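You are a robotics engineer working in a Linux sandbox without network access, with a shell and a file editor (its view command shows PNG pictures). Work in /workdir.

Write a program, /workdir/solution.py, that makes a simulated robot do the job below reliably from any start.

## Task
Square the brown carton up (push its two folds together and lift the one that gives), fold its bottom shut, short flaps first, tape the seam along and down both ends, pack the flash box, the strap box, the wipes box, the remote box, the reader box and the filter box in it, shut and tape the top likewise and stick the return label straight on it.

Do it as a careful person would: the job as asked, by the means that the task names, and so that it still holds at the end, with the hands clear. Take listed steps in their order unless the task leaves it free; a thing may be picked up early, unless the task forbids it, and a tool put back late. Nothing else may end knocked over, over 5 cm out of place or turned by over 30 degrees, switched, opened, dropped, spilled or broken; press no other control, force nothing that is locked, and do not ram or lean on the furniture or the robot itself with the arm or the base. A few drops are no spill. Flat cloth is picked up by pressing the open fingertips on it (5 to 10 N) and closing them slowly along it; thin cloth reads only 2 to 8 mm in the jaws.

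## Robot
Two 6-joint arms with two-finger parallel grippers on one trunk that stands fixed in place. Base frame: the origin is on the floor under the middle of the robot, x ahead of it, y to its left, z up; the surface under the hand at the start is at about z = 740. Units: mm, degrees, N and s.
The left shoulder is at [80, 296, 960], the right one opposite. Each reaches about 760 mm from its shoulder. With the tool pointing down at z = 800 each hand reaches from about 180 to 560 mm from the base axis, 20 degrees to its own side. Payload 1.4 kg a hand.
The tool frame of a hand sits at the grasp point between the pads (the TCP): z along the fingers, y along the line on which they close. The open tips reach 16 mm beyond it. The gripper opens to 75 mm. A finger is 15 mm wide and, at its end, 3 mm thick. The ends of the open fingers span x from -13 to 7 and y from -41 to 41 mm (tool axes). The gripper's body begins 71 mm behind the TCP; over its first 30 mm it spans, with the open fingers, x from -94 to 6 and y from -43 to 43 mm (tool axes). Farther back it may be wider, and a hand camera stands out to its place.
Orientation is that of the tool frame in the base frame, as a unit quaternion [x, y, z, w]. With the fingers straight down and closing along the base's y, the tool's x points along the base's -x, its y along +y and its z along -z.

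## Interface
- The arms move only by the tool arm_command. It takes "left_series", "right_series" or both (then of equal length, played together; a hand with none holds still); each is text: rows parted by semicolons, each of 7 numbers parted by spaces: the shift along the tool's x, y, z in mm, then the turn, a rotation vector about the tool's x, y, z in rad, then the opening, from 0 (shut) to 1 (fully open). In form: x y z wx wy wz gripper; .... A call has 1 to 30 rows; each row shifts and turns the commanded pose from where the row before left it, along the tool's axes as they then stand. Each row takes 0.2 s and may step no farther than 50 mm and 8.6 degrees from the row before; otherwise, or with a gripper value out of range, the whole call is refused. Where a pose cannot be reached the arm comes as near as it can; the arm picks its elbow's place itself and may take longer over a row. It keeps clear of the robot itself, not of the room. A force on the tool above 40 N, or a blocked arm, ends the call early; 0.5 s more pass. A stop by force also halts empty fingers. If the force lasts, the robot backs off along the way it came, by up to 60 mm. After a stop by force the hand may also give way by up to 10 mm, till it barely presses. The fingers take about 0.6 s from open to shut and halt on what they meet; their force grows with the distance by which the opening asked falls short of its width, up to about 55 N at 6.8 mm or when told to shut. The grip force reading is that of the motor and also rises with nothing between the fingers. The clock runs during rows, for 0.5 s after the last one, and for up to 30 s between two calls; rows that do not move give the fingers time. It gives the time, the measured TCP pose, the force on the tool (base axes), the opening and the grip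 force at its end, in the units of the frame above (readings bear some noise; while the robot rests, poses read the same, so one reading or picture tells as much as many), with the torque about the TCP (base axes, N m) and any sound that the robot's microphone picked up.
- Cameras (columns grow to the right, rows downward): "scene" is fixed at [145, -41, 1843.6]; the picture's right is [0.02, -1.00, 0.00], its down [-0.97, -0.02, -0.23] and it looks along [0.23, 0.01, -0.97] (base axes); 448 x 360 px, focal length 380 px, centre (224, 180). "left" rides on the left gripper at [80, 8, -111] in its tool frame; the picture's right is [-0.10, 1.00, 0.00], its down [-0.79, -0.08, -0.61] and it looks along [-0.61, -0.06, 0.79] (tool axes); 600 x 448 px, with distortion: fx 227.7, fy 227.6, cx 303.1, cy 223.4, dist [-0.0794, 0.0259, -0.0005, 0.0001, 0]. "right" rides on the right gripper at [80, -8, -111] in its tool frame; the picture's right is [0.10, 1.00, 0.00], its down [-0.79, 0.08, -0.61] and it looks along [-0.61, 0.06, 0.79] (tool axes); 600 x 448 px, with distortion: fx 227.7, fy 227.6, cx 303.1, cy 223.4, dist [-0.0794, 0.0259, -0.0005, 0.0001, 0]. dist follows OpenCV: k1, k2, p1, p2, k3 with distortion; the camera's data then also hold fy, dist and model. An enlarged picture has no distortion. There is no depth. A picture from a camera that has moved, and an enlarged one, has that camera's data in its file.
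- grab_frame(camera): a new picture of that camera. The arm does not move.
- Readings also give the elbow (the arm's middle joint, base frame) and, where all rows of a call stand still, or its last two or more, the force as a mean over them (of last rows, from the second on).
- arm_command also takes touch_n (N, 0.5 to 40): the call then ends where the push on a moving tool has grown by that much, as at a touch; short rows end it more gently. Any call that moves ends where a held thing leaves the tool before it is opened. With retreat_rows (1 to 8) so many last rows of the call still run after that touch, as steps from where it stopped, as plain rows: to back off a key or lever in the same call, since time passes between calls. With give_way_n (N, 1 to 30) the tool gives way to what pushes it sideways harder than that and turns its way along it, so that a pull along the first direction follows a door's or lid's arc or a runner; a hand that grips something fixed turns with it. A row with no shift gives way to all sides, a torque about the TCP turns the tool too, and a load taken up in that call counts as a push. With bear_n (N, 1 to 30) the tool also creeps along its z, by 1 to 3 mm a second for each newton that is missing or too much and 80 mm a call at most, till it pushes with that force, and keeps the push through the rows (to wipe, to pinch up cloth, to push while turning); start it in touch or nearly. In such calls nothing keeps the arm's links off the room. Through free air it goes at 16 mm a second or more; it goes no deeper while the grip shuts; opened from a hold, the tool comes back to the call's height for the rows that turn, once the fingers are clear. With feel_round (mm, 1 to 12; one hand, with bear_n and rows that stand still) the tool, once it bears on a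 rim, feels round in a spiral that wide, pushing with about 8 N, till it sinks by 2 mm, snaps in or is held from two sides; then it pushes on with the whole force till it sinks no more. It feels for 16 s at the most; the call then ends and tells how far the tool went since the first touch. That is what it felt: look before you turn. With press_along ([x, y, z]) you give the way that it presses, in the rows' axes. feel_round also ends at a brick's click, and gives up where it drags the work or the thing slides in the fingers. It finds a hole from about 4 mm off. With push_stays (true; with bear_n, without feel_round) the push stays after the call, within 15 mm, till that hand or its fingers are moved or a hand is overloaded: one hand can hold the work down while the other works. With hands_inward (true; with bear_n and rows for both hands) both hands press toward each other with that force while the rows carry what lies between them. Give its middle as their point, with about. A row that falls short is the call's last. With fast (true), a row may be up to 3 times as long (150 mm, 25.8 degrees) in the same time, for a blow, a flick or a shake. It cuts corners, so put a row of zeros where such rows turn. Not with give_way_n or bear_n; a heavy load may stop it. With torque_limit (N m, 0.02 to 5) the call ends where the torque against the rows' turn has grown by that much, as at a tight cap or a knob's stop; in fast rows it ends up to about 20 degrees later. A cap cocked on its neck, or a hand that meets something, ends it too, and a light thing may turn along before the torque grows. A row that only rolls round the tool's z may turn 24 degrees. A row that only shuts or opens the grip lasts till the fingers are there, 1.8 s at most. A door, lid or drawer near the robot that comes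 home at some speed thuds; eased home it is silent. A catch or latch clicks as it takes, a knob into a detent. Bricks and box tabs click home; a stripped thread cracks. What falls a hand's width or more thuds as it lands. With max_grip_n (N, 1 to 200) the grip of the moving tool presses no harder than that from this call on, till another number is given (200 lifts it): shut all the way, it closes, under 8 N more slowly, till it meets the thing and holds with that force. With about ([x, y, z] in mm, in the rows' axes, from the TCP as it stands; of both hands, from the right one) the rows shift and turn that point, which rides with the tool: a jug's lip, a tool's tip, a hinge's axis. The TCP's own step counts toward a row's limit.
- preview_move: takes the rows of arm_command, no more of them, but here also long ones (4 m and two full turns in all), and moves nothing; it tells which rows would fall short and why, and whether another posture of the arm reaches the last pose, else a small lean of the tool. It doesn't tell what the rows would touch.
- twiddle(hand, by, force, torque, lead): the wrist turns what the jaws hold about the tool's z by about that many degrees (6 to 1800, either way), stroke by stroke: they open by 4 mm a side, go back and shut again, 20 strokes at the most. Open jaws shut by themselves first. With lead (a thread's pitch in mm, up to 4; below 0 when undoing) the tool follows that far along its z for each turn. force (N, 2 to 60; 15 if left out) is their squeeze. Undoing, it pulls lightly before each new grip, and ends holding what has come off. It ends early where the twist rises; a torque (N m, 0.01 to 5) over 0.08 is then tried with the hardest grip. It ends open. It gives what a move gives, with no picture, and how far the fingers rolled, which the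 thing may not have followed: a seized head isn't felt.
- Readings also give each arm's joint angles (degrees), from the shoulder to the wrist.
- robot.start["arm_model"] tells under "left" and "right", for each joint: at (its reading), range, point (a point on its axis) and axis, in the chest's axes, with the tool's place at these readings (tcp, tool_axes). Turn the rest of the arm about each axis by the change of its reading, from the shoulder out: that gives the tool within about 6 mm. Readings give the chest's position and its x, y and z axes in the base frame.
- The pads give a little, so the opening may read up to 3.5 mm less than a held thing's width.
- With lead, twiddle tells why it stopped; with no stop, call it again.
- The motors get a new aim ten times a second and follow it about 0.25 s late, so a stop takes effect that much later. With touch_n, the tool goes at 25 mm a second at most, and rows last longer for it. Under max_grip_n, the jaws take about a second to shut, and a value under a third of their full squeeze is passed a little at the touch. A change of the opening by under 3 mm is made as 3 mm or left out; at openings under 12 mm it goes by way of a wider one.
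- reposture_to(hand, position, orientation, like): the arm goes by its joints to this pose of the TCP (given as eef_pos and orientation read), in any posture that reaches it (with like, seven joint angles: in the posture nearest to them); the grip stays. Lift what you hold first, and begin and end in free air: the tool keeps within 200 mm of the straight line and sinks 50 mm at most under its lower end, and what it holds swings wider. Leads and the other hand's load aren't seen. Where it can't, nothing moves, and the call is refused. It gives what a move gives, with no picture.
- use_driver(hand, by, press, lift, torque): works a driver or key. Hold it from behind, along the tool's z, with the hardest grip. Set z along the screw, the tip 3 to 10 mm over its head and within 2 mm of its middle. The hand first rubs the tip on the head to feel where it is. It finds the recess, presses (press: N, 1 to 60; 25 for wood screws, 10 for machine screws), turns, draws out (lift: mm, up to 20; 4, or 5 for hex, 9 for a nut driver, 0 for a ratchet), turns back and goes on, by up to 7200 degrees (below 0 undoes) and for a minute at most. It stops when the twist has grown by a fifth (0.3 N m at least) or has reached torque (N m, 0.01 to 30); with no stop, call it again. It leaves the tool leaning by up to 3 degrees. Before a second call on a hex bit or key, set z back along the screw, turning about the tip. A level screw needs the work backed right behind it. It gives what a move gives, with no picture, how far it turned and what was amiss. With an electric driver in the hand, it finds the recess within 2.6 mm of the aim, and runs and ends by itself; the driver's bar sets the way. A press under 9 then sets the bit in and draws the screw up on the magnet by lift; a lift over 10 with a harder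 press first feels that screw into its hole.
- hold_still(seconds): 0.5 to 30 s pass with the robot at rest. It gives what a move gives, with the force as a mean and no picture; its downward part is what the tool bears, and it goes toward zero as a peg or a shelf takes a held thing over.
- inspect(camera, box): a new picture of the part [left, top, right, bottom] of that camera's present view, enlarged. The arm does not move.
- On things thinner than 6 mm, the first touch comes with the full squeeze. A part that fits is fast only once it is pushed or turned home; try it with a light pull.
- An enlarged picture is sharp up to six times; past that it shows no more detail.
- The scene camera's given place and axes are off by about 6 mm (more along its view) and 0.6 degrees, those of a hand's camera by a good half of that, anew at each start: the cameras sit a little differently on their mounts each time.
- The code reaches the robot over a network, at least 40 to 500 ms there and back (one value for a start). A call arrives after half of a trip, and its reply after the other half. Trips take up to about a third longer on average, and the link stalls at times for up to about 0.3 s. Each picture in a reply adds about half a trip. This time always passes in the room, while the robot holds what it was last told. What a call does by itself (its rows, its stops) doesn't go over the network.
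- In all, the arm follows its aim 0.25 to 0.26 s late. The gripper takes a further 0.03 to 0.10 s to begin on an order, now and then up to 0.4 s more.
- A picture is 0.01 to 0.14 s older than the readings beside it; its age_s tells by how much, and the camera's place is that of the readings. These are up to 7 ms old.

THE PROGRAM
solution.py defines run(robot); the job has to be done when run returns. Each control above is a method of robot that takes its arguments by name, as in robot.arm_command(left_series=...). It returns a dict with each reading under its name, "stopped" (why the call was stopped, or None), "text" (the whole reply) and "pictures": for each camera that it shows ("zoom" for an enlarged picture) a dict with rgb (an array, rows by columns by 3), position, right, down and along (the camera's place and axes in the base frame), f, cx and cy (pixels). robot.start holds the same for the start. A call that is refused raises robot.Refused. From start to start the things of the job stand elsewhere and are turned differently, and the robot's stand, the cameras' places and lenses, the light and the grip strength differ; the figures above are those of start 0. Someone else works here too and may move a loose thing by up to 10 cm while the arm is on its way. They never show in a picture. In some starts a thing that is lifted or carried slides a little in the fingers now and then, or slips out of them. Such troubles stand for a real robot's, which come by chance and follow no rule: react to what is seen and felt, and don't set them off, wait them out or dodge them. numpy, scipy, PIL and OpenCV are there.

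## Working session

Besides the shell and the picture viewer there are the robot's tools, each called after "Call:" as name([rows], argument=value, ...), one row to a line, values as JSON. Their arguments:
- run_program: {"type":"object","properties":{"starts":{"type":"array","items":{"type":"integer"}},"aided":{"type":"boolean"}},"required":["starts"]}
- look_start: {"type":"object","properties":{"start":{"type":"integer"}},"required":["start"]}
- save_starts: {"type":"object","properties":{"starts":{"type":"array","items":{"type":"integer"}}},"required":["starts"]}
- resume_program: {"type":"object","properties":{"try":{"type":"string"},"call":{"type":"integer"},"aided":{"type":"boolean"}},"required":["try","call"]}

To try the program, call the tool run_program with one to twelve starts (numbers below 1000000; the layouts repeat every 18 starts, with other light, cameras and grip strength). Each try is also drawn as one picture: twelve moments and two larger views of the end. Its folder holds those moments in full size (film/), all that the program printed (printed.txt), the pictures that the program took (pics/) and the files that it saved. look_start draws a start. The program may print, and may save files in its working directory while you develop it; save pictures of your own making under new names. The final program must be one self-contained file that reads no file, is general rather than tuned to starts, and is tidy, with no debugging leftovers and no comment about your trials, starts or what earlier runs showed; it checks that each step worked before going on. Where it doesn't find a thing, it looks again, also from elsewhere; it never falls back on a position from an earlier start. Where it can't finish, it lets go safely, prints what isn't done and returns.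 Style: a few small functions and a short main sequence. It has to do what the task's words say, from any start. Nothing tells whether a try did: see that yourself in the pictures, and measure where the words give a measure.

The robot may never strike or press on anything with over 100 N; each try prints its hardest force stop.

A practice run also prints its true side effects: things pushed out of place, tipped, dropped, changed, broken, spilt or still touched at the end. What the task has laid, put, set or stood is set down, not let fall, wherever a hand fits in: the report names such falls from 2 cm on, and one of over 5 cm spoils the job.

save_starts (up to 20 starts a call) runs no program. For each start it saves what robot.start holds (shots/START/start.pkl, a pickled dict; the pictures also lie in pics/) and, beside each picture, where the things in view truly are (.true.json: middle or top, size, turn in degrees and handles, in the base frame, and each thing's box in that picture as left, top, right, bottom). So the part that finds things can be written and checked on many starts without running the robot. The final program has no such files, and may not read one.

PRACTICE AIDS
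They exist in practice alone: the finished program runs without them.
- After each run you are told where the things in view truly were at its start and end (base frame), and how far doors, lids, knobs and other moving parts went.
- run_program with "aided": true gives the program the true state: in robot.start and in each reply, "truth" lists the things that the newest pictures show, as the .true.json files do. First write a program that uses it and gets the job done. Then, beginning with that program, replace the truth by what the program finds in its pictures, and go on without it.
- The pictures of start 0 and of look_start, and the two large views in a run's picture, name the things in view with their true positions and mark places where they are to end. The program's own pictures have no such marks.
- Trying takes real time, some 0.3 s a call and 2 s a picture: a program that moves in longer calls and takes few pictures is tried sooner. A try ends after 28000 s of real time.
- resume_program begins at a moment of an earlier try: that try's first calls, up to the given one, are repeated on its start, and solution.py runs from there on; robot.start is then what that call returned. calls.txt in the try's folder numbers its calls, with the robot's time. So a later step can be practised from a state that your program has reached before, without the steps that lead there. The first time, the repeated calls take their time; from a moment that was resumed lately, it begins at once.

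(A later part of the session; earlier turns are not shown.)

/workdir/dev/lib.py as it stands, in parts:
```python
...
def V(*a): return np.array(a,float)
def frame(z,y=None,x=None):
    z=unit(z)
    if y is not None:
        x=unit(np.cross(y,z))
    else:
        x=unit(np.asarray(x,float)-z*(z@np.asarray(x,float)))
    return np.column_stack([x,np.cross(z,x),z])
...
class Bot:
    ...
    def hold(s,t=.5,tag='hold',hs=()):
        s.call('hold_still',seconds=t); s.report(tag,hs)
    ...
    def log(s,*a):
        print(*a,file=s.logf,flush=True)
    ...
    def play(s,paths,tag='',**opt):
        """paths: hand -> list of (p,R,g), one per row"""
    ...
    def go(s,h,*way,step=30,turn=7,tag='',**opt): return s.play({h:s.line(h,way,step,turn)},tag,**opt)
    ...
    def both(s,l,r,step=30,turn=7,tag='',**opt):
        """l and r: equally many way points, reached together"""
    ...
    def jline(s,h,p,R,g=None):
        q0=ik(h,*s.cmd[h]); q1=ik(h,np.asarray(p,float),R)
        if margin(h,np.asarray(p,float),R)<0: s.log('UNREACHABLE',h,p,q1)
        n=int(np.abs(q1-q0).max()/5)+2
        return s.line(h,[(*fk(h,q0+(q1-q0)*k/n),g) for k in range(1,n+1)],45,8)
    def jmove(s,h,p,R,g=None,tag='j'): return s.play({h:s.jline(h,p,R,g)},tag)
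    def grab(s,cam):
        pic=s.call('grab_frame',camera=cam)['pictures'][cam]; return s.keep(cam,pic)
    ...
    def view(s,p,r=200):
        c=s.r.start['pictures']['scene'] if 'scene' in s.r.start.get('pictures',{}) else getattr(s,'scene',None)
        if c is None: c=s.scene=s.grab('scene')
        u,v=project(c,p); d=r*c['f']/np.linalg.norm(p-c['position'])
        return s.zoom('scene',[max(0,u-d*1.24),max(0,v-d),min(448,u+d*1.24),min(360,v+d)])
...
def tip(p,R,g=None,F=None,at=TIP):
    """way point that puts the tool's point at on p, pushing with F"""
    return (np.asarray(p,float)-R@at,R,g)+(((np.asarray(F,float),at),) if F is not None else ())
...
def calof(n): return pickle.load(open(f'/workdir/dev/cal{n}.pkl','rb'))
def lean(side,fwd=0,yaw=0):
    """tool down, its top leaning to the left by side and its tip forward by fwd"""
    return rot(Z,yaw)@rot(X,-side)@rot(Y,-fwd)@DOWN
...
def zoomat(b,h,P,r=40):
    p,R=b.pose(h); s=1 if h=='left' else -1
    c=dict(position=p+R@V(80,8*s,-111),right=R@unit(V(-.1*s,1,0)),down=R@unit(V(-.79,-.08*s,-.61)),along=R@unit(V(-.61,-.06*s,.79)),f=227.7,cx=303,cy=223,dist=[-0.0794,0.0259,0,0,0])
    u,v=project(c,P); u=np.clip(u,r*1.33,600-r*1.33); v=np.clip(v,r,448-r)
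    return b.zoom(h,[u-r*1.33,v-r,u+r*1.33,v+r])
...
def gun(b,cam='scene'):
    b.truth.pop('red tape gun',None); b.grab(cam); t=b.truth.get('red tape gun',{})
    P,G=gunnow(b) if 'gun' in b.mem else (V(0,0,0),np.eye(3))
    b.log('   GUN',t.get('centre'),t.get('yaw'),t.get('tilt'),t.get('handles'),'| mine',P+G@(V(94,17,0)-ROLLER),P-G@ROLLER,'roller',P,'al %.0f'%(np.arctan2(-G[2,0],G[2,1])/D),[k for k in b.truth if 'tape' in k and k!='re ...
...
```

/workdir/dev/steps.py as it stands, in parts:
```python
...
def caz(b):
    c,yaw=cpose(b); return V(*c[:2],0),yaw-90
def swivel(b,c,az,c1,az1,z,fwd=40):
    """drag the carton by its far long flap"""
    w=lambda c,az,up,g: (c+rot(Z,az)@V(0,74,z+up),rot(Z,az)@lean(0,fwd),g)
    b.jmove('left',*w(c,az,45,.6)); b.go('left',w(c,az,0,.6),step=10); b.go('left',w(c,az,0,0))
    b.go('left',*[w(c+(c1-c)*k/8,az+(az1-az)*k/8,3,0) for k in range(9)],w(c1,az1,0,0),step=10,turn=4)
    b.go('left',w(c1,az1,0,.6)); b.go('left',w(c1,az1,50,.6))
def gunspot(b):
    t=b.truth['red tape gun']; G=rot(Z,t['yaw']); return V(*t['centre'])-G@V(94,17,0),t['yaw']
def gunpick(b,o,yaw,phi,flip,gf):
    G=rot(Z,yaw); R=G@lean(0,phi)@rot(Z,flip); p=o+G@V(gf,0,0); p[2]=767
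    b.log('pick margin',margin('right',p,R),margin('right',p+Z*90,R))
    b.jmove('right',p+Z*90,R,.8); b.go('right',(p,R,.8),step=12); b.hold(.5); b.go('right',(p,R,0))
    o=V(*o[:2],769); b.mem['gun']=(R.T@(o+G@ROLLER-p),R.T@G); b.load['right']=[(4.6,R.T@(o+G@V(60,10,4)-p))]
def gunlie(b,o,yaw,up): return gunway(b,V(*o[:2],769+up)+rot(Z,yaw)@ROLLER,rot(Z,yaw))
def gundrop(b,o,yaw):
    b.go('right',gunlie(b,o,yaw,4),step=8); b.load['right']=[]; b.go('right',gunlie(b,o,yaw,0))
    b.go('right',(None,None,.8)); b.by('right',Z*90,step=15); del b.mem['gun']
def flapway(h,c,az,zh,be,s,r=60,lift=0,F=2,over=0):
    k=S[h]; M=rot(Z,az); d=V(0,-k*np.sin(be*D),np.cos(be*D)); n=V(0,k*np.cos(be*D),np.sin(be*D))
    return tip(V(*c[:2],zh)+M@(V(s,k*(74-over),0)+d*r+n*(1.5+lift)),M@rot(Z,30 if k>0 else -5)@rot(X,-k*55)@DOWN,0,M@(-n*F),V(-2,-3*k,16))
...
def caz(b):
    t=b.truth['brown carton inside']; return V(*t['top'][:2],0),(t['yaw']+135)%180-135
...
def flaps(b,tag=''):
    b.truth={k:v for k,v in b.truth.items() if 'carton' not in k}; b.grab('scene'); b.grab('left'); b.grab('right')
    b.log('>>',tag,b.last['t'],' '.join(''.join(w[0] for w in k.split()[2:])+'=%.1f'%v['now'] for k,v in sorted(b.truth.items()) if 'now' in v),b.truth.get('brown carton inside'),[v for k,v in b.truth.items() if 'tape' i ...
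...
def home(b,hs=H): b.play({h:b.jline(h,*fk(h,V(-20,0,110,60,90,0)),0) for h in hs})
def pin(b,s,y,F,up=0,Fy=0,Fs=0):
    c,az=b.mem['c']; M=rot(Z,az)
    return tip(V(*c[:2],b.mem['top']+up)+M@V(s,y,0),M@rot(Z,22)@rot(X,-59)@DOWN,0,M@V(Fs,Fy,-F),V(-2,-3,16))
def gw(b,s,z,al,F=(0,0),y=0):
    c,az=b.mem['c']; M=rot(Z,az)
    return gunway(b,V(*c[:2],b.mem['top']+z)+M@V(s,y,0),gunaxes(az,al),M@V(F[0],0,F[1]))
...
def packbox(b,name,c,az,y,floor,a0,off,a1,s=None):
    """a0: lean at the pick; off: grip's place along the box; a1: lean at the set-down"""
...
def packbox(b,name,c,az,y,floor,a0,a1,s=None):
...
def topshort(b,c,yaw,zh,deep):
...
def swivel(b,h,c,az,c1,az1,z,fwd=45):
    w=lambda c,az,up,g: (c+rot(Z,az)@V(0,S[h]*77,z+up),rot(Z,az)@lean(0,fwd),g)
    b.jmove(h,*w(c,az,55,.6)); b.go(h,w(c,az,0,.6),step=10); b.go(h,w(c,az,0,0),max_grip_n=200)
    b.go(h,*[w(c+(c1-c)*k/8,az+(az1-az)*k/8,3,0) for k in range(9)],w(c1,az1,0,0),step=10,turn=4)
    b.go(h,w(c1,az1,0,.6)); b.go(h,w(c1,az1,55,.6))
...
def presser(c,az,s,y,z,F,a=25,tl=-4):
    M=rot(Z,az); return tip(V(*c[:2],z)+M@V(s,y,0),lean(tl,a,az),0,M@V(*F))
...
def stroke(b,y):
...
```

```bash
cd /workdir; ls runs/086_start0/film runs/086_start0/pics | tail -30; cat tools/mont.py; sed 's/  */ /g; s/\[ /[/g; s/ \]/]/g' runs/085_start0/log.txt | tail -26 | grep '^#' | cut -c1-150
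```

```text
runs/086_start0/film:
00_352s.png
01_370s.png
02_390s.png
03_413s.png
04_437s.png
05_462s.png
06_520s.png
07_552s.png
08_587s.png
09_618s.png
10_651s.png
11_658s.png
#!/usr/bin/env python3
"""mont.py out cols scale files..."""
import sys
from PIL import Image, ImageDraw
out,cols,sc=sys.argv[1],int(sys.argv[2]),float(sys.argv[3]); fs=sys.argv[4:]
ims=[Image.open(f).convert('RGB') for f in fs]
ims=[i.resize((int(i.width*sc),int(i.height*sc)),Image.LANCZOS) for i in ims]
W=max(i.width for i in ims);H=max(i.height for i in ims)
m=Image.new('RGB',(W*cols,H*((len(ims)+cols-1)//cols)))
d=ImageDraw.Draw(m)
for k,i in enumerate(ims):
    m.paste(i,((k%cols)*W,(k//cols)*H)); d.text(((k%cols)*W+2,(k//cols)*H+2),fs[k].split('/')[-1][:-4],fill=(0,255,255))
m.save(out)
#293 t=607.4 j l tip[475. 11.5 944.8] e[2.4 3.6 0.4] r[0.2 -0.2 0.1] F[-3.1 1.8 -1.3] w45.6 q[24 37 66 56 49 -56] 
#294 t=609.3 l tip[475.1 11.2 892.8] e[2.5 3.3 3.4] r[0.1 -0.3 0.1] F[0.2 0.3 0.] w45.6 q[24 39 76 45 49 -56] 
#295 t=610.5 l tip[474.4 11.2 891.6] e[1.9 3.3 2.2] r[0.1 0. -0.] F[-0.8 0.5 1.] w2.7 q[24 39 76 45 49 -56] 
#296 t=616.4 l tip[493.7 113.6 890.9] e[2.5 7.2 1.8] r[2. 0.2 -1.3] F[0.5 2.2 3.9] w2.7 q[24 17 113 6 92 3] 
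#297 t=618.0 l tip[494.7 110.4 891.7] e[3.5 4. 2.4] r[0.4 0. -0.4] F[0.4 -0.3 1.4] w45.2 q[24 17 113 5 92 4] 
#298 t=619.2 l tip[493.6 107.5 941.6] e[2.4 1.2 -2.7] r[0.2 0.3 -0.3] F[1.1 -0.3 -0.6] w45.2 q[25 14 106 16 92 5] 
#299 t=622.0 l tip[323.8 397.7 933.8] e[6.2 3.9 -2.2] r[0.1 -0.1 0.2] F[0.9 -0.5 -0.2] w0.0 q[-20 1 111 59 90 4] 
#299 t=622.0 r tip[320.9 -390.8 934.9] e[3.3 2.8 -1.] r[0.2 0.1 0.5] F[0.6 0.1 0.2] w0.0 q[-20 0 112 58 89 4] 
#302 t=627.0 l tip[408.3 95.1 949.9] e[1.7 2.5 -0.] r[-0.2 0.5 -0.5] F[-0.1 0.9 -0.8] w0.0 q[33 15 93 49 98 12] 
#302 t=627.0 r tip[397.1 -52.3 941.7] e[2.8 0.3 1.7] r[-0. -0.2 0.2] F[0.5 0. 0.1] w0.0 q[16 6 129 0 52 63] 
#303 t=631.4 l tip[409.2 93.6 826.8] e[-4.6 3.8 1.1] r[0.9 1.6 -0.4] F[-2.4 -0.7 17.2] w0.0 q[34 25 109 25 98 12] 
#307 t=634.3 r tip[404.2 -20.6 905.1] e[-2.3 1.3 -0.9] r[0. 0.3 0.5] F[-1. -0.2 0.2] w0.0 q[21 14 129 -10 56 67] 
#308 t=636.6 r tip[414. 4.3 888.8] e[-4.9 -4.7 -6.] r[-0.8 2. 0.1] F[-2.7 -7.1 3.2] w0.0 q[24 20 124 -11 58 70] 
#312 t=641.1 r tip[446.2 30.8 842.5] e[-11.2 4.8 1.2] r[0.5 2.5 2.2] F[-2.6 -1.3 13.8] w0.0 q[25 35 115 -17 56 70] 
#316 t=645.6 l tip[399.8 103.8 945.] e[2.8 2.8 -4.9] r[0.5 0.4 -0.2] F[0. -0.7 0.7] w0.0 q[33 13 97 48 98 12] 
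#317 t=649.1 j l tip[485.5 164.8 958.9] e[4.4 1.5 -1.] r[0.4 -0.3 -0.2] F[1.9 0.9 -0.6] w0.0 q[-2 38 72 61 35 14] 
#321 t=652.4 l tip[474.2 131. 902.3] e[8.9 7.5 -3.6] r[0.7 -0.9 0.8] F[3.6 2.4 0.5] w0.0 q[2 36 89 38 37 22] 
#322 t=654.7 l tip[462.2 101.1 892.4] e[9.5 8.8 -2.8] r[0.6 -1. 0.7] F[2.8 4.6 2.5] w0.0 q[6 34 96 29 38 28] 
#326 t=658.7 l tip[437.7 74.9 845.7] e[13.7 6.1 4.4] r[1.1 -1.9 1.3] F[1.8 2.2 6.6] w0.0 q[11 35 108 10 41 35] ls: cannot access 'runs/086_start0/pics': No such file or directory
```

View /workdir/runs/086_start0/film.png

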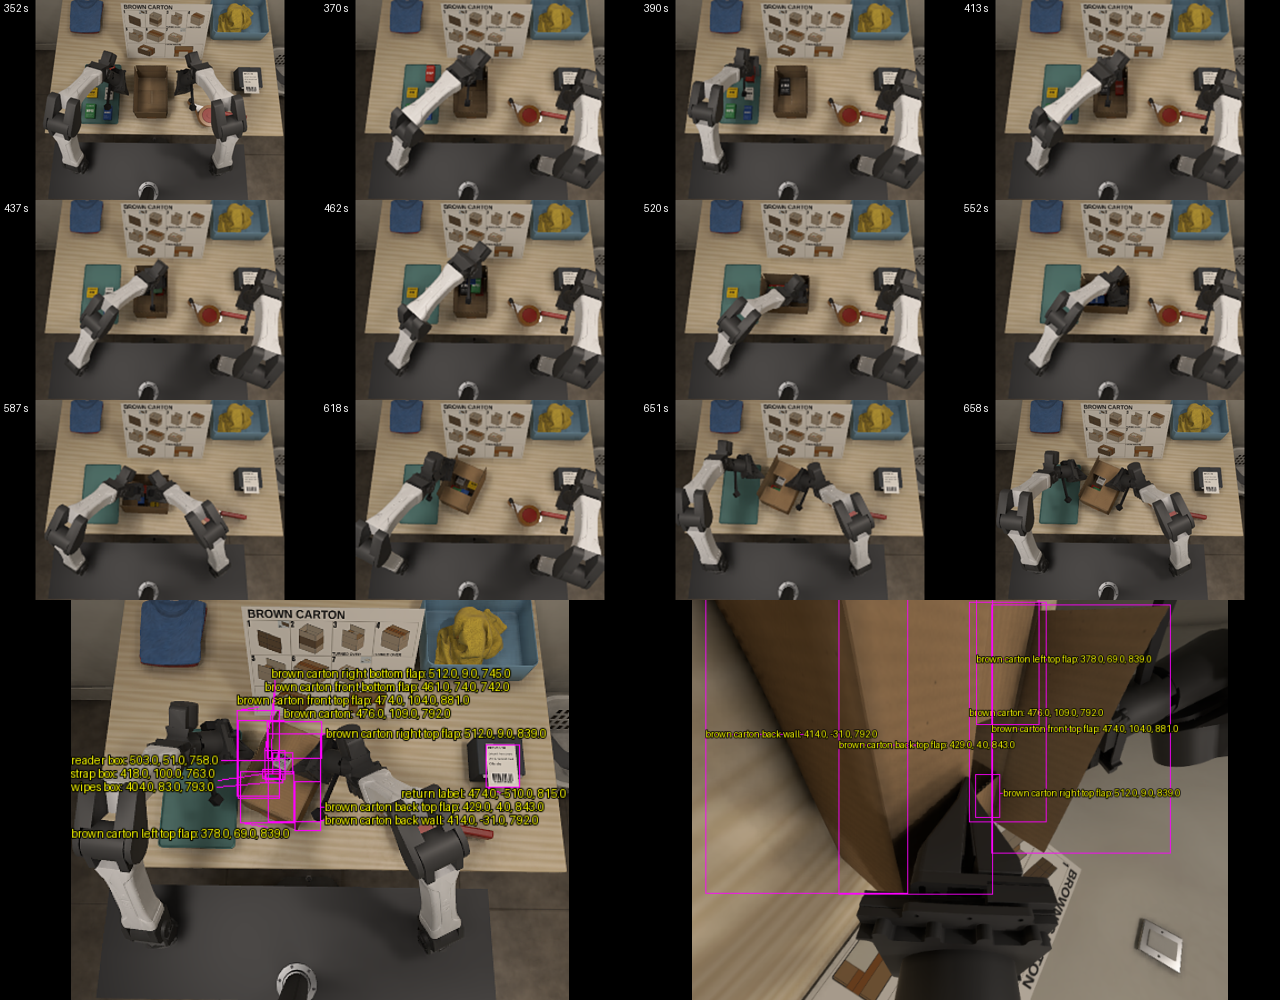

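```bash
cd /workdir; cat >> dev/steps.py <<'E'
def flat(yaw,pitch,flip=1):
    """tool pointing along yaw, pitched down, its jaws closing upright"""
    return rot(Z,yaw)@rot(Y,pitch)@frame(X,y=Z*flip)
E
cat > dev/exp.py <<'E'
from steps import *
def run(robot):
    b=Bot(robot,calof(0)); L,R=H; home(b); b.grab('scene'); t=b.truth['return label']; c=V(*t['centre'])+V(0,5,0); yaw=t['yaw']+90; M=rot(Z,yaw)
    p=c+M@V(-57+2,0,6)
    for f in(1,-1): b.log(f,[ik(R,p,flat(yaw,a,f)) for a in(15,25,35)])
    T=flat(yaw,25,-1); g=.45
    b.jmove(R,p+M@V(-45,0,80),T,g); b.go(R,(p+M@V(-45,0,10),T,g)); b.hold(); zoomat(b,R,c,110); b.view(c,110)
    b.go(R,(p,T,g),step=8); zoomat(b,R,c,110); b.go(R,(p,T,0)); zoomat(b,R,c,110)
    for d in(V(-20,0,5),V(-60,0,15),V(-100,0,30),V(-110,0,90)):
        b.go(R,(p+M@d,T,0),step=8); zoomat(b,R,p+M@(d+V(40,0,0)),130); b.log(b.truth['return label'])
    for a in(25,45,60):
        b.jmove(R,V(400,-100,900),flat(0,a,-1),0); b.hold(1);zoomat(b,R,V(440,-100,890),130); b.log(b.truth['return label'])
E
cd dev; python3 -c "
from steps import *
p=V(419,-505,821)
for f in(1,-1): print(f,[ik('right',p,flat(0,a,f)) for a in(15,25,35)], ik('right',V(390,60,850),flat(-22,30,f)))"
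```

```text
1 [array([-51.5,  46.3, 138.5, -71.5,  40.9,  72. ]), array([-50.1,  36.7, 136.9, -47.6,  46. ,  63.2]), array([-48.2,  30.7, 132.5, -26.8,  52.4,  57.3])] [ 64.3  43.1  96.   34.4 149.8 172.6]
-1 [array([ -39.1,   47.4,  152.9,  -91.2,   52.5, -101.9]), array([ -37.7,   33.9,  152.5,  -65.9,   56.3, -108.1]), array([ -35.9,   24.4,  148.5,  -42. ,   61.3, -112.5])] [ 64.9  62.6  58.5  53.7 149.9  -6.1]
```

Call:
run_program(starts=[0], aided=true)

```text
start 0: the program ran to its end; ended at 41 s after 28 calls; force stops 0; side effects: rt label is still touched; picture: runs/087_start0/film.png
truly, at the start (base frame, mm): brown carton middle [400.0, 5.0, 742.0], turned -90.0 degrees; flash box middle [530.0, 314.0, 764.0], turned -90.0 degrees; brown carton inside top [355.0, 5.0, 818.0], turned -90.0 degrees; strap box middle [530.0, 224.0, 760.0], turned -90.0 degrees; wipes box middle [325.0, 314.0, 758.0], turned -90.0 degrees; remote box middle [317.0, 224.0, 757.0], turned -90.0 degrees; reader box middle [420.0, 224.0, 755.0], turned -90.0 degrees; filter box middle [425.0, 314.0, 754.0], turned -90.0 degrees; return label middle [474.0, -510.0, 815.0], turned -90.0 degrees; brown carton front bottom flap middle [311.0, 5.0, 742.0], turned to 0.0 degrees (shut 90.0, open 0.0); brown carton left bottom flap middle [315.0, 40.0, 748.0], turned to 0.0 degrees (shut 90.0, open 0.0); brown carton back bottom flap middle [311.0, -145.0, 751.0], turned to 0.0 degrees (shut 90.0, open 0.0); brown carton left wall middle [400.0, 40.0, 748.0], turned to 2.0 degrees (shut 90.0, open 0.0); brown carton back wall middle [400.0, -145.0, 751.0], turned to 178.0 degrees (shut 90.0, open 0.0); loan tray middle [425.0, 270.0, 746.0], turned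 -90.0 degrees; brown carton front top flap middle [489.0, 5.0, 742.0], turned to 0.0 degrees (shut 90.0, open 0.0)
truly, at the end (base frame, mm): brown carton middle [400.0, 5.0, 742.0], turned -90.0 degrees; flash box middle [530.0, 314.0, 764.0], turned -90.0 degrees; brown carton inside top [355.0, 5.0, 818.0], turned -90.0 degrees; strap box middle [530.0, 224.0, 760.0], turned -90.0 degrees; wipes box middle [325.0, 314.0, 758.0], turned -90.0 degrees; remote box middle [317.0, 224.0, 757.0], turned -90.0 degrees; reader box middle [420.0, 224.0, 755.0], turned -90.0 degrees; filter box middle [425.0, 314.0, 754.0], turned -90.0 degrees; return label middle [423.0, -108.0, 844.0], turned -90.0 degrees; brown carton back wall middle [400.0, -145.0, 751.0], turned to 178.0 degrees (shut 90.0, open 0.0); brown carton back bottom flap middle [311.0, -145.0, 751.0], turned to 0.0 degrees (shut 90.0, open 0.0); brown carton back top flap middle [489.0, -145.0, 751.0], turned to 0.0 degrees (shut 90.0, open 0.0); brown carton left wall middle [400.0, 40.0, 748.0], turned to 2.0 degrees (shut 90.0, open 0.0); brown carton front bottom flap middle [311.0, 5.0, 742.0], turned to 0.0 degrees (shut 90.0, open 0.0); brown carton front top flap middle [489.0, 5.0, 742.0], turned to 0.0 degrees (shut 90.0, open 0.0); brown carton left bottom flap middle [315.0, 40.0, 748.0], turned to 0.0 degrees (shut 90.0, open 0.0)
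truly, parts that move: brown carton front bottom flap turns from 90 (shut) to 0 (open) degrees: 0 at the start, 0 to 0 on the way, 0 at the end; brown carton left bottom flap turns from 90 (shut) to 0 (open) degrees: 0 at the start, 0 to 0 on the way, 0 at the end; brown carton back bottom flap turns from 90 (shut) to 0 (open) degrees: 0 at the start, 0 to 0 on the way, 0 at the end; brown carton left wall turns from 90 (shut) to 0 (open) degrees: 2 at the start, 2 to 2 on the way, 2 at the end; brown carton back wall turns from 90 (shut) to 0 (open) degrees: 178 at the start, 178 to 178 on the way, 178 at the end; brown carton front top flap turns from 90 (shut) to 0 (open) degrees: 0 at the start, 0 to 0 on the way, 0 at the end; brown carton back top flap turns from 90 (shut) to 0 (open) degrees: 0 at the start, 0 to 0 on the way, 0 at the end; brown carton right bottom flap turns from 90 (shut) to 0 (open) degrees: -0 at the start, -0 to -0 on the way, -0 at the end
```

```bash
cd /workdir; tools/l 40 | sed "s/'name': 'return label', //; s/'box'.*//" | cut -c1-170; tools/pm.py -k scenez,rightz -c 4 -s .75
```

```text
/workdir/runs/087_start0
#1 t=3.7 l tip[318. 393.3 934.7] e[0.4 -0.5 -1.2] r[-0. 0.4 -0.1] F[0.9 1.6 0.8] w0.0 q[-19 0 111 60 90 4] 
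#1 t=3.7 r tip[318.7 -393.1 935.4] e[1.1 0.7 -0.5] r[0. 0.3 -0.1] F[1.5 0.2 0.4] w0.0 q[-21 0 112 58 89 4] 
1 [array([-51.5, 46.3, 138.5, -71.5, 40.9, 72.]), array([-50.1, 36.7, 136.9, -47.6, 46. , 63.2]), array([-48.2, 30.7, 132.5, -26.8, 52.4, 57.3])]
-1 [array([-39.1, 47.4, 152.9, -91.2, 52.5, -101.9]), array([-37.7, 33.9, 152.5, -65.9, 56.3, -108.1]), array([-35.9, 24.4, 148.5, -42. , 61.3, -112.5])]
#3 t=9.5 j r tip[388.7 -504.3 894.1] e[-0.7 -1.3 0.3] r[0. 0.1 -0.2] F[-0.2 0.5 1.1] w34.0 q[-46 4 159 -41 49 -109] 
#4 t=10.8 r tip[386. -502.2 823.9] e[-3.4 0.8 0.1] r[0.2 0.2 -0.2] F[-1.3 0.4 1.9] w34.0 q[-46 30 161 -68 49 -109] 
#8 t=14.5 r tip[433.6 -503.2 814.7] e[-0.8 -0.2 0.8] r[-0.2 -0.2 0.1] F[-1.1 -0.8 1.4] w34.0 q[-39 36 152 -68 55 -104] 
#10 t=16.1 r tip[436.1 -502.8 825.6] e[1.4 0.2 11.2] r[-0.7 -2.4 0.6] F[-5.2 1.6 3.9] w0.3 q[-39 35 153 -70 54 -104] 
#12 t=17.8 r tip[421.4 -505.8 827.2] e[6.8 -2.7 8.] r[-1.1 -1.8 0.4] F[0.2 0.9 0.2] w0.3 q[-41 33 155 -70 52 -106] 
{'centre': [463.0, -511.0, 823.0], 'size': [76.0, 114.0, 0.0], 'yaw': -90.0, 'tilt': 2, 'foot_top_z': [815.0, 831.0]}
#14 t=20.0 r tip[375.6 -504.1 828.2] e[1.1 -1.1 -0.6] r[0.1 -0.1 -0.1] F[0.4 -0.6 -1.] w0.3 q[-48 28 162 -66 47 -110] 
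{'centre': [417.0, -510.0, 822.0], 'size': [76.0, 114.0, 0.0], 'yaw': -90.0, 'tilt': 1, 'foot_top_z': [814.0, 831.0]}
CLIPPED right [-56.9 17.6 167.6 -55.6 39.9 -118.2]
#16 t=22.2 r tip[335.3 -503.6 841.8] e[0.9 -0.5 -2.] r[1.1 0.1 -0.8] F[0.6 0.3 -0.2] w0.3 q[-56 18 168 -57 40 -116] 
{'centre': [367.0, -510.0, 810.0], 'size': [76.0, 114.0, 0.0], 'yaw': -91.0, 'tilt': 39, 'foot_top_z': [776.0, 844.0]}
CLIPPED right [-57.2 13.9 167.6 -51.8 39.6 -118.5]
#18 t=24.9 r tip[323.5 -502.8 899.8] e[-0.9 0.3 -4.] r[3.7 0.4 -2.] F[1. -0.6 -1.1] w0.3 q[-59 -9 165 -25 39 -116] 
{'centre': [355.0, -508.0, 866.0], 'size': [76.0, 114.0, 0.0], 'yaw': -92.0, 'tilt': 39, 'foot_top_z': [831.0, 901.0]}
CLIPPED right [-54.9 -8.1 163.9 -24.4 42. -118.1]
#20 t=30.9 j r tip[414.6 -99.5 894.8] e[-0.9 -1.5 2.] r[-0. 0.1 -0.1] F[0. -0.7 -0.5] w0.3 q[51 16 142 -31 135 -57] 
{'centre': [446.0, -111.0, 864.0], 'size': [76.0, 114.0, 0.0], 'yaw': -90.0, 'tilt': 38, 'foot_top_z': [831.0, 897.0]}
#23 t=35.4 j r tip[412.2 -98.5 886.] e[0.2 -0.4 -1.9] r[-0.4 0.1 -0.1] F[1.1 1.1 -0.6] w0.3 q[47 12 127 6 121 -48] 
{'centre': [434.0, -109.0, 847.0], 'size': [76.0, 114.0, 0.0], 'yaw': -90.0, 'tilt': 55, 'foot_top_z': [802.0, 893.0]}
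#26 t=39.4 j r tip[408.8 -98.7 887.] e[0.2 -0.7 1.6] r[0.2 -0.5 0.] F[-1.7 -0.3 -0.5] w0.3 q[42 15 114 27 109 -47] 
{'centre': [423.0, -108.0, 844.0], 'size': [76.0, 114.0, 0.0], 'yaw': -90.0, 'tilt': 66, 'foot_top_z': [793.0, 896.0]}
/workdir/runs/087_start0 (1448, 810) 11
```

View /workdir/pics/m.png

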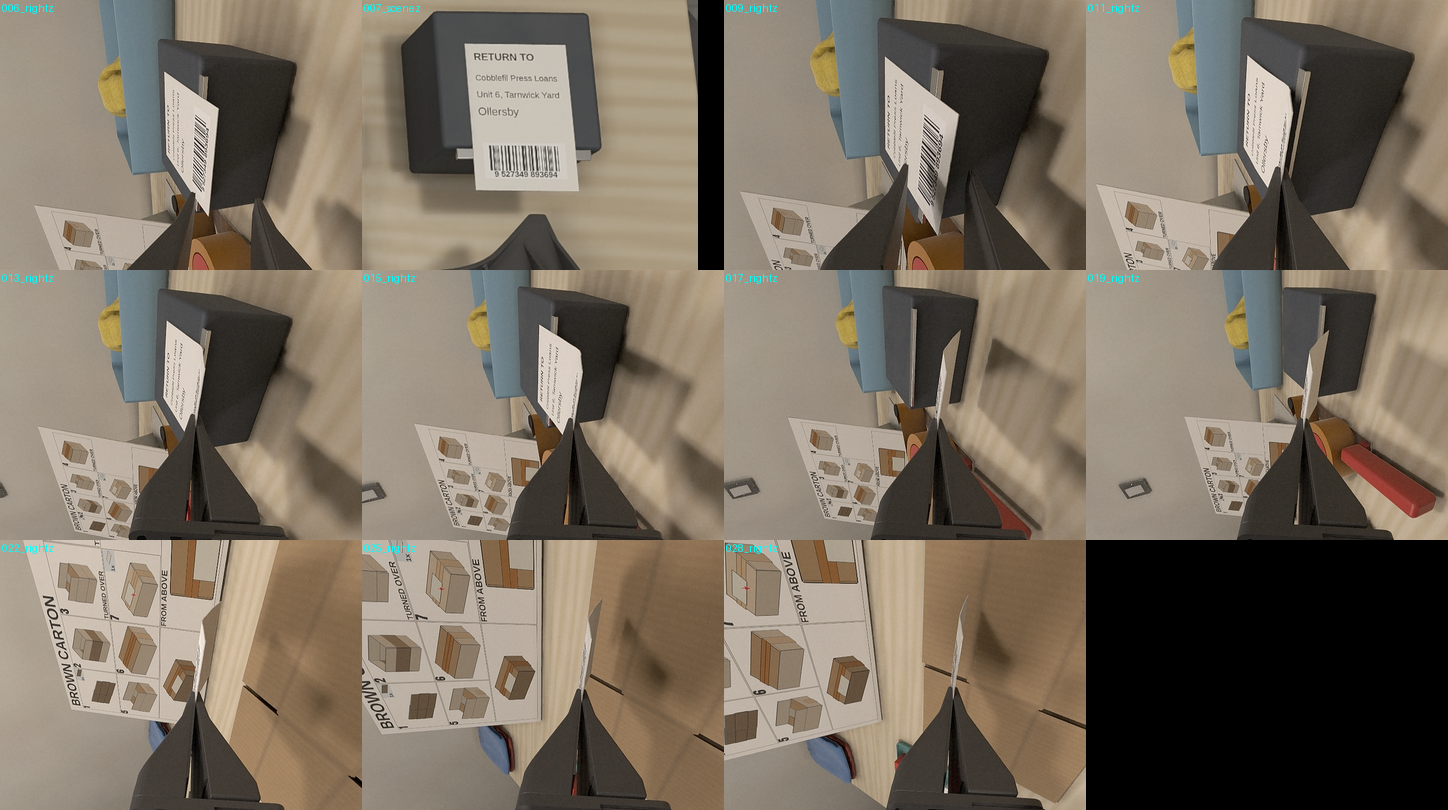

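```bash
cd /workdir; cat >> dev/steps.py <<'E'
def planq(b,c,az,zh=843):
    L,R=H; fw=lambda h,be,s,**k: flapway(h,c,az,zh,be,s,**k); M=rot(Z,az)
    def held(F):
        w=fw(R,90,15,r=58); return w[:3]+((M@V(*F),w[3][1]),)
    b.play({L:b.jline(L,*presser(c,az,-58,28,950,(0,0,0))[:3]),R:b.jline(R,*fw(R,0,-15,r=100,lift=35,F=0)[:3])})
    b.go(L,presser(c,az,-58,28,875,(0,0,0)),presser(c,az,-52,28,845,(0,0,-3)),presser(c,az,-50,28,826,(0,0,-13)),step=8)
    b.go(R,*[fw(R,0,-15,r=66,lift=l,F=0) for l in(20,2)],step=10)
    b.both([presser(c,az,-50,28,826,(0,-4,-13))]*5,[fw(R,be,-15,r=64,F=5) for be in(0,8,15,22,30)],step=8); flaps(b,'30')
    b.go(R,*[fw(R,be,np.interp(be,(30,80),(-15,15)),r=62,F=5.5) for be in(45,60,75,90)],held((0,0,-15)),step=8); flaps(b,'90')
    b.go(L,presser(c,az,-52,28,850,(0,0,0)),presser(c,az,-70,32,950,(0,0,0)),step=12)
    b.jmove(L,*fw(L,0,-15,r=120,lift=45,F=0)[:3])
    b.go(L,*[fw(L,0,-15,r=66,lift=l,F=0) for l in(20,2)],step=10)
    b.both([fw(L,be,-15,r=64,F=5) for be in(0,8,15,22,30)],[held((0,4,-15))]*5,step=8); flaps(b,'30')
    b.both([fw(L,be,np.interp(be,(30,80),(-15,-33)),r=63,F=5.5) for be in(45,60,75,90)],[held((0,f,-12)) for f in(3,2,1,0)],step=8); flaps(b,'90')
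def label(b,c,az,top=845.5):
    L,R=H; b.grab('scene'); t=b.truth['return label']; o=V(*t['centre'])+V(0,5,0); yaw=t['yaw']+90; G=rot(Z,yaw); M=rot(Z,az)
    p=o+G@V(-57,0,5); T=flat(yaw,25,-1); g=.45
    b.jmove(R,p+G@V(-35,0,80),T,g); b.go(R,(p+G@V(-35,0,10),T,g),(p,T,g),step=10); b.go(R,(p,T,0))
    b.go(R,(p+G@V(-25,0,25),T,0),(p+G@V(-25,0,60),T,0),(p+G@V(-10,0,140),T,0),step=8)
    at=lambda s,z,y=-30: V(*c[:2],top)+M@V(s,y,z)
    def lab(tag):
        b.truth.pop('return label',0); b.view(at(0,0),150); t=b.truth.get('return label'); zoomat(b,R,at(0,0),130)
        if t: b.log('>>',tag,M.T@(V(*t['centre'])-at(0,0,0)),t['yaw']+90-az,t['tilt'],t['foot_top_z'])
    T=flat(az,28,-1); w=lambda s,z,g=0: tip(at(s,z),T,g)
    b.jmove(R,*w(-45,120)[:3]); b.go(R,w(-45,80),step=10); lab('above')
    b.go(R,w(-45,62),step=3); lab('touch')
    b.go(R,w(-52,45),w(-60,25),w(-64,6),step=3); lab('down')
    pr=lambda s,z,F: tip(at(s,z),M@lean(35,15),0,V(0,0,-F),V(-2,-3,16))
    b.jmove(L,*pr(15,60,0)[:3]); b.go(L,pr(15,2,0),pr(15,0,8),step=8); lab('pressed')
    b.go(R,w(-64,8,.15)); lab('opened'); b.go(R,w(-100,15,.15),w(-130,50,.15),step=4); lab('out'); home(b,[R])
    b.go(L,pr(-75,0,8),pr(-75,10,0),pr(-10,10,0),pr(-10,0,8),pr(32,0,8),pr(32,60,0),step=6); home(b); lab('end')
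E
cat > dev/exp.py <<'E'
from steps import *
def run(robot):
    b=Bot(robot); b.grab('scene'); c,az=caz(b,0); e=V(0,2,0); L,R=H
    for a in(('flash',28,748,28,32,17),('strap',-27,748,28,32,17),('wipes',-36,780,12,24,13,50),('remote',42,788,12,24,13,50)):
        c,az=packbox(b,a[0],c+e,az,*a[1:])
    home(b); swivel(b,'right',c,az,V(385,25,0),90,900); home(b); b.view(c+Z*800,130); c,az=caz(b,-90); b.log(c,az)
    for a in(('reader',31,748,20,26,17,48),('filter',-29,748,20,26,17,48)):
        if abs(az+90)>10: c,az=V(385,25,0),-90
        c,az=packbox(b,a[0],c+e,az,*a[1:])
    if abs(az+90)>10: c,az=V(385,25,0),-90
    home(b); topshort(b,c,az+90,839,dict(right=145,left=100)); home(b); b.view(c+Z*800,130)
    swivel(b,'left',c,az,V(450,40,0),-22,900); home(b); b.view(c+Z*800,160); c,az=caz(b,-22); b.log(c,az)
    if abs(az+22)>10: c,az=V(450,40,0),-22
    c=c+V(0,5,0); b.hold(); planq(b,c,az); b.view(c+Z*800,160)
    b.mem['c']=(c,az); b.mem['top']=845.5
    b.go(L,pin(b,-40,11,5),pin(b,-40,-14,3),pin(b,-40,-14,12),step=5)
    b.go(R,flapway(R,c,az,843,90,15,F=0,lift=3),flapway(R,c,az,843,90,15,r=10,F=0,lift=90)); home(b,[R]); flaps(b); gun(b)
    o,yaw=gunspot(b); gunpick(b,o,yaw,15,180,50); b.go(R,gunlie(b,o,yaw,40),gunlie(b,o,yaw,230),step=15); b.hold()
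    stroke(b,16); home(b,[L])
    b.go(R,gw(b,-100,70,50),gw(b,100,130,55,y=-60)); b.jmove(R,*gunlie(b,o,yaw,230)[:3]); gundrop(b,o,yaw); home(b); b.view(c+Z*800,160); gun(b)
    b.hold(); label(b,c,az)
E
cd dev; python3 dry.py 78 189
```

```text
pick margin 47.53296070283852 37.93123193751438
#406 t=727.7  r tip[ 317.7 -393.8  936. ] e[ 0.1 -0.   0. ] r[-0. -0.  0.] F[0. 0. 0.] w0.0 q[-21  -1 112  58  89   4]  
```

Call:
resume_program(try="078_start0", call=189, aided=true)

```text
start 0: the program ran to its end; ended at 826 s after 212 calls; force stops 0; side effects: rt label is still touched; picture: runs/088_start0/film.png
truly, at the start (base frame, mm): brown carton middle [400.0, 5.0, 742.0], turned -90.0 degrees; flash box middle [530.0, 314.0, 764.0], turned -90.0 degrees; brown carton inside top [355.0, 5.0, 818.0], turned -90.0 degrees; strap box middle [530.0, 224.0, 760.0], turned -90.0 degrees; wipes box middle [325.0, 314.0, 758.0], turned -90.0 degrees; remote box middle [317.0, 224.0, 757.0], turned -90.0 degrees; reader box middle [420.0, 224.0, 755.0], turned -90.0 degrees; filter box middle [425.0, 314.0, 754.0], turned -90.0 degrees; return label middle [474.0, -510.0, 815.0], turned -90.0 degrees; brown carton front bottom flap middle [311.0, 5.0, 742.0], turned to 0.0 degrees (shut 90.0, open 0.0); brown carton left bottom flap middle [315.0, 40.0, 748.0], turned to 0.0 degrees (shut 90.0, open 0.0); brown carton back bottom flap middle [311.0, -145.0, 751.0], turned to 0.0 degrees (shut 90.0, open 0.0); brown carton left wall middle [400.0, 40.0, 748.0], turned to 2.0 degrees (shut 90.0, open 0.0); brown carton back wall middle [400.0, -145.0, 751.0], turned to 178.0 degrees (shut 90.0, open 0.0); loan tray middle [425.0, 270.0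, 746.0], turned -90.0 degrees; brown carton front top flap middle [489.0, 5.0, 742.0], turned to 0.0 degrees (shut 90.0, open 0.0)
truly, at the end (base frame, mm): brown carton middle [475.0, 112.0, 792.0], turned -24.0 degrees; strap box middle [413.0, 96.0, 763.0], turned 66.0 degrees; remote box middle [387.0, 33.0, 800.0], turned 68.0 degrees; return label middle [413.0, 18.0, 845.0], turned -111.0 degrees; brown carton back top flap middle [429.0, 6.0, 843.0], turned to 90.2 degrees (shut 90.0, open 0.0); brown carton front top flap middle [460.0, 77.0, 843.0], turned to 90.2 degrees (shut 90.0, open 0.0); brown carton right top flap middle [512.0, 12.0, 839.0], turned to 89.9 degrees (shut 90.0, open 0.0); brown carton left top flap middle [377.0, 71.0, 839.0], turned to 89.9 degrees (shut 90.0, open 0.0); brown carton back wall middle [414.0, -29.0, 792.0], turned to 90.0 degrees (shut 90.0, open 0.0); brown carton left wall middle [342.0, 86.0, 792.0], turned to 90.0 degrees (shut 90.0, open 0.0); brown carton right wall middle [547.0, -4.0, 792.0], turned to 90.0 degrees (shut 90.0, open 0.0); loan tray middle [424.0, 275.0, 746.0], turned -91.0 degrees; carton leaflet middle [730.0, -70.0, 873.0], turned -90.0 degrees; red tape gun middle [312.0, -332.0, 769.0], turned 80.0 degrees
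truly, parts that move: brown carton front bottom flap turns from 90 (shut) to 0 (open) degrees: 0 at the start, 0 to 90.2 on the way, 90 at the end; brown carton left bottom flap turns from 90 (shut) to 0 (open) degrees: 0 at the start, 0 to 89.8 on the way, 89.7 at the end; brown carton back bottom flap turns from 90 (shut) to 0 (open) degrees: 0 at the start, 0 to 90.2 on the way, 90 at the end; brown carton left wall turns from 90 (shut) to 0 (open) degrees: 2 at the start, 2 to 90.1 on the way, 90 at the end; brown carton back wall turns from 90 (shut) to 0 (open) degrees: 178 at the start, 89.9 to 178 on the way, 90 at the end; brown carton front top flap turns from 90 (shut) to 0 (open) degrees: 0 at the start, -0.9 to 90.3 on the way, 90.2 at the end; brown carton back top flap turns from 90 (shut) to 0 (open) degrees: 0.5 at the start, -0.4 to 90.8 on the way, 90.2 at the end; brown carton right top flap turns from 90 (shut) to 0 (open) degrees: 1.1 at the start, -0.9 to 145.2 on the way, 89.9 at the end
```

```bash
cd /workdir; tools/l 300 | grep -E '>>|left the tool|leant|CLIP|rror|heard' | sed "s/{'name.*'top'//; s/'size.*138.0\], //; s/tip.*q\[[^]]*\]//" | grep -v ' l *{' | cut -c1-160; tools/pm.py -k scenez,rightz -c 5 -s .65 240-500
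```

```text
>> flash carton [406. -2. 0.] 0.0 box [53. 33. 767.] -90.0 0
>> strap carton [407. 0. 0.] 0.0 box [52. -38. 763.] -90.0 0
>> wipes carton [407. -4. 0.] 1.0 box [49.5 -27.9 793.] -91.0 0
>> remote carton [406. -3. 0.] 1.0 box [50.5 30.1 800.] -89.0 0
>> reader carton [397. 24. 0.] -92.0 box [48.8 35.7 758.] 269.0 0
>> filter carton [397. 24. 0.] -92.0 box [47.2 -33.4 757.] 272.0 0
>> 587.5 bbf=90.0 lbf=89.7 ltf=108.5 lw=90.1 rbf=89.7 rtf=145.2 rw=90.1 : [397.0, 24.0, 748.0], 'yaw': -92.0} []
>> 593.3 btf=-0.4 bw=89.9 ftf=0.9 ltf=64.7 lw=90.1 rtf=87.7 rw=90.1 : [397.0, 24.0, 748.0], 'yaw': -92.0} []
>> 30 635.0 bbf=90.0 btf=34.4 bw=89.9 fbf=90.0 ftf=1.0 lbf=89.7 ltf=109.1 lw=90.1 rbf=89.7 rtf=87.7 None []
>> 90 639.8 bbf=90.0 btf=90.8 bw=89.9 fbf=90.0 ftf=1.0 ltf=109.1 lw=90.1 rtf=96.3 rw=90.1 None []
>> 30 652.5 bbf=90.0 btf=90.3 bw=89.9 fbf=90.0 ftf=22.9 ltf=90.0 rbf=89.7 rtf=90.6 rw=90.1 None []
>> 90 656.5 bbf=90.0 btf=90.3 bw=89.9 fbf=90.0 ftf=90.3 ltf=90.0 lw=90.1 rtf=90.4 rw=90.1 None []
>> 666.5 bbf=90.0 btf=90.3 bw=89.9 ftf=89.7 ltf=90.0 lw=90.1 rtf=90.4 rw=90.1 None []
#345 t=703.5 r  {'heard': 'rip, rip'}
#348 t=715.5 r  {'heard': 'snap, rip'}
#349 t=716.9 r  {'heard': 'rip'}
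>> 716.9 bbf=90.0 btf=90.3 bw=89.9 ftf=90.3 ltf=90.0 lw=90.1 rtf=90.3 rw=90.1 None []
#354 t=728.4 r  {'heard': 'rip, rip, rip, rip'}
#355 t=732.1 r  {'heard': 'rip, rip, rip'}
#357 t=738.1 r  {'heard': 'rip'}
#359 t=744.0 r  {'heard': 'snap'}
>> 747.0 btf=90.2 bw=90.0 ftf=90.3 ltf=90.0 lw=90.0 rtf=90.0 rw=90.0 None []
>> above [-15.7 -38.7 54.5] 1.0 42 [864.0, 936.0]
>> touch [-15.7 -38.7 35.5] 1.0 42 [845.0, 917.0]
>> down [-22. -39.1 8.5] 1.0 1 [845.0, 864.0]
>> pressed [-22. -39.1 8.5] 1.0 0 [845.0, 863.0]
>> opened [-22.9 -39.4 5.5] 1.0 0 [845.0, 857.0]
/workdir/runs/088_start0 (1570, 936) 18
```

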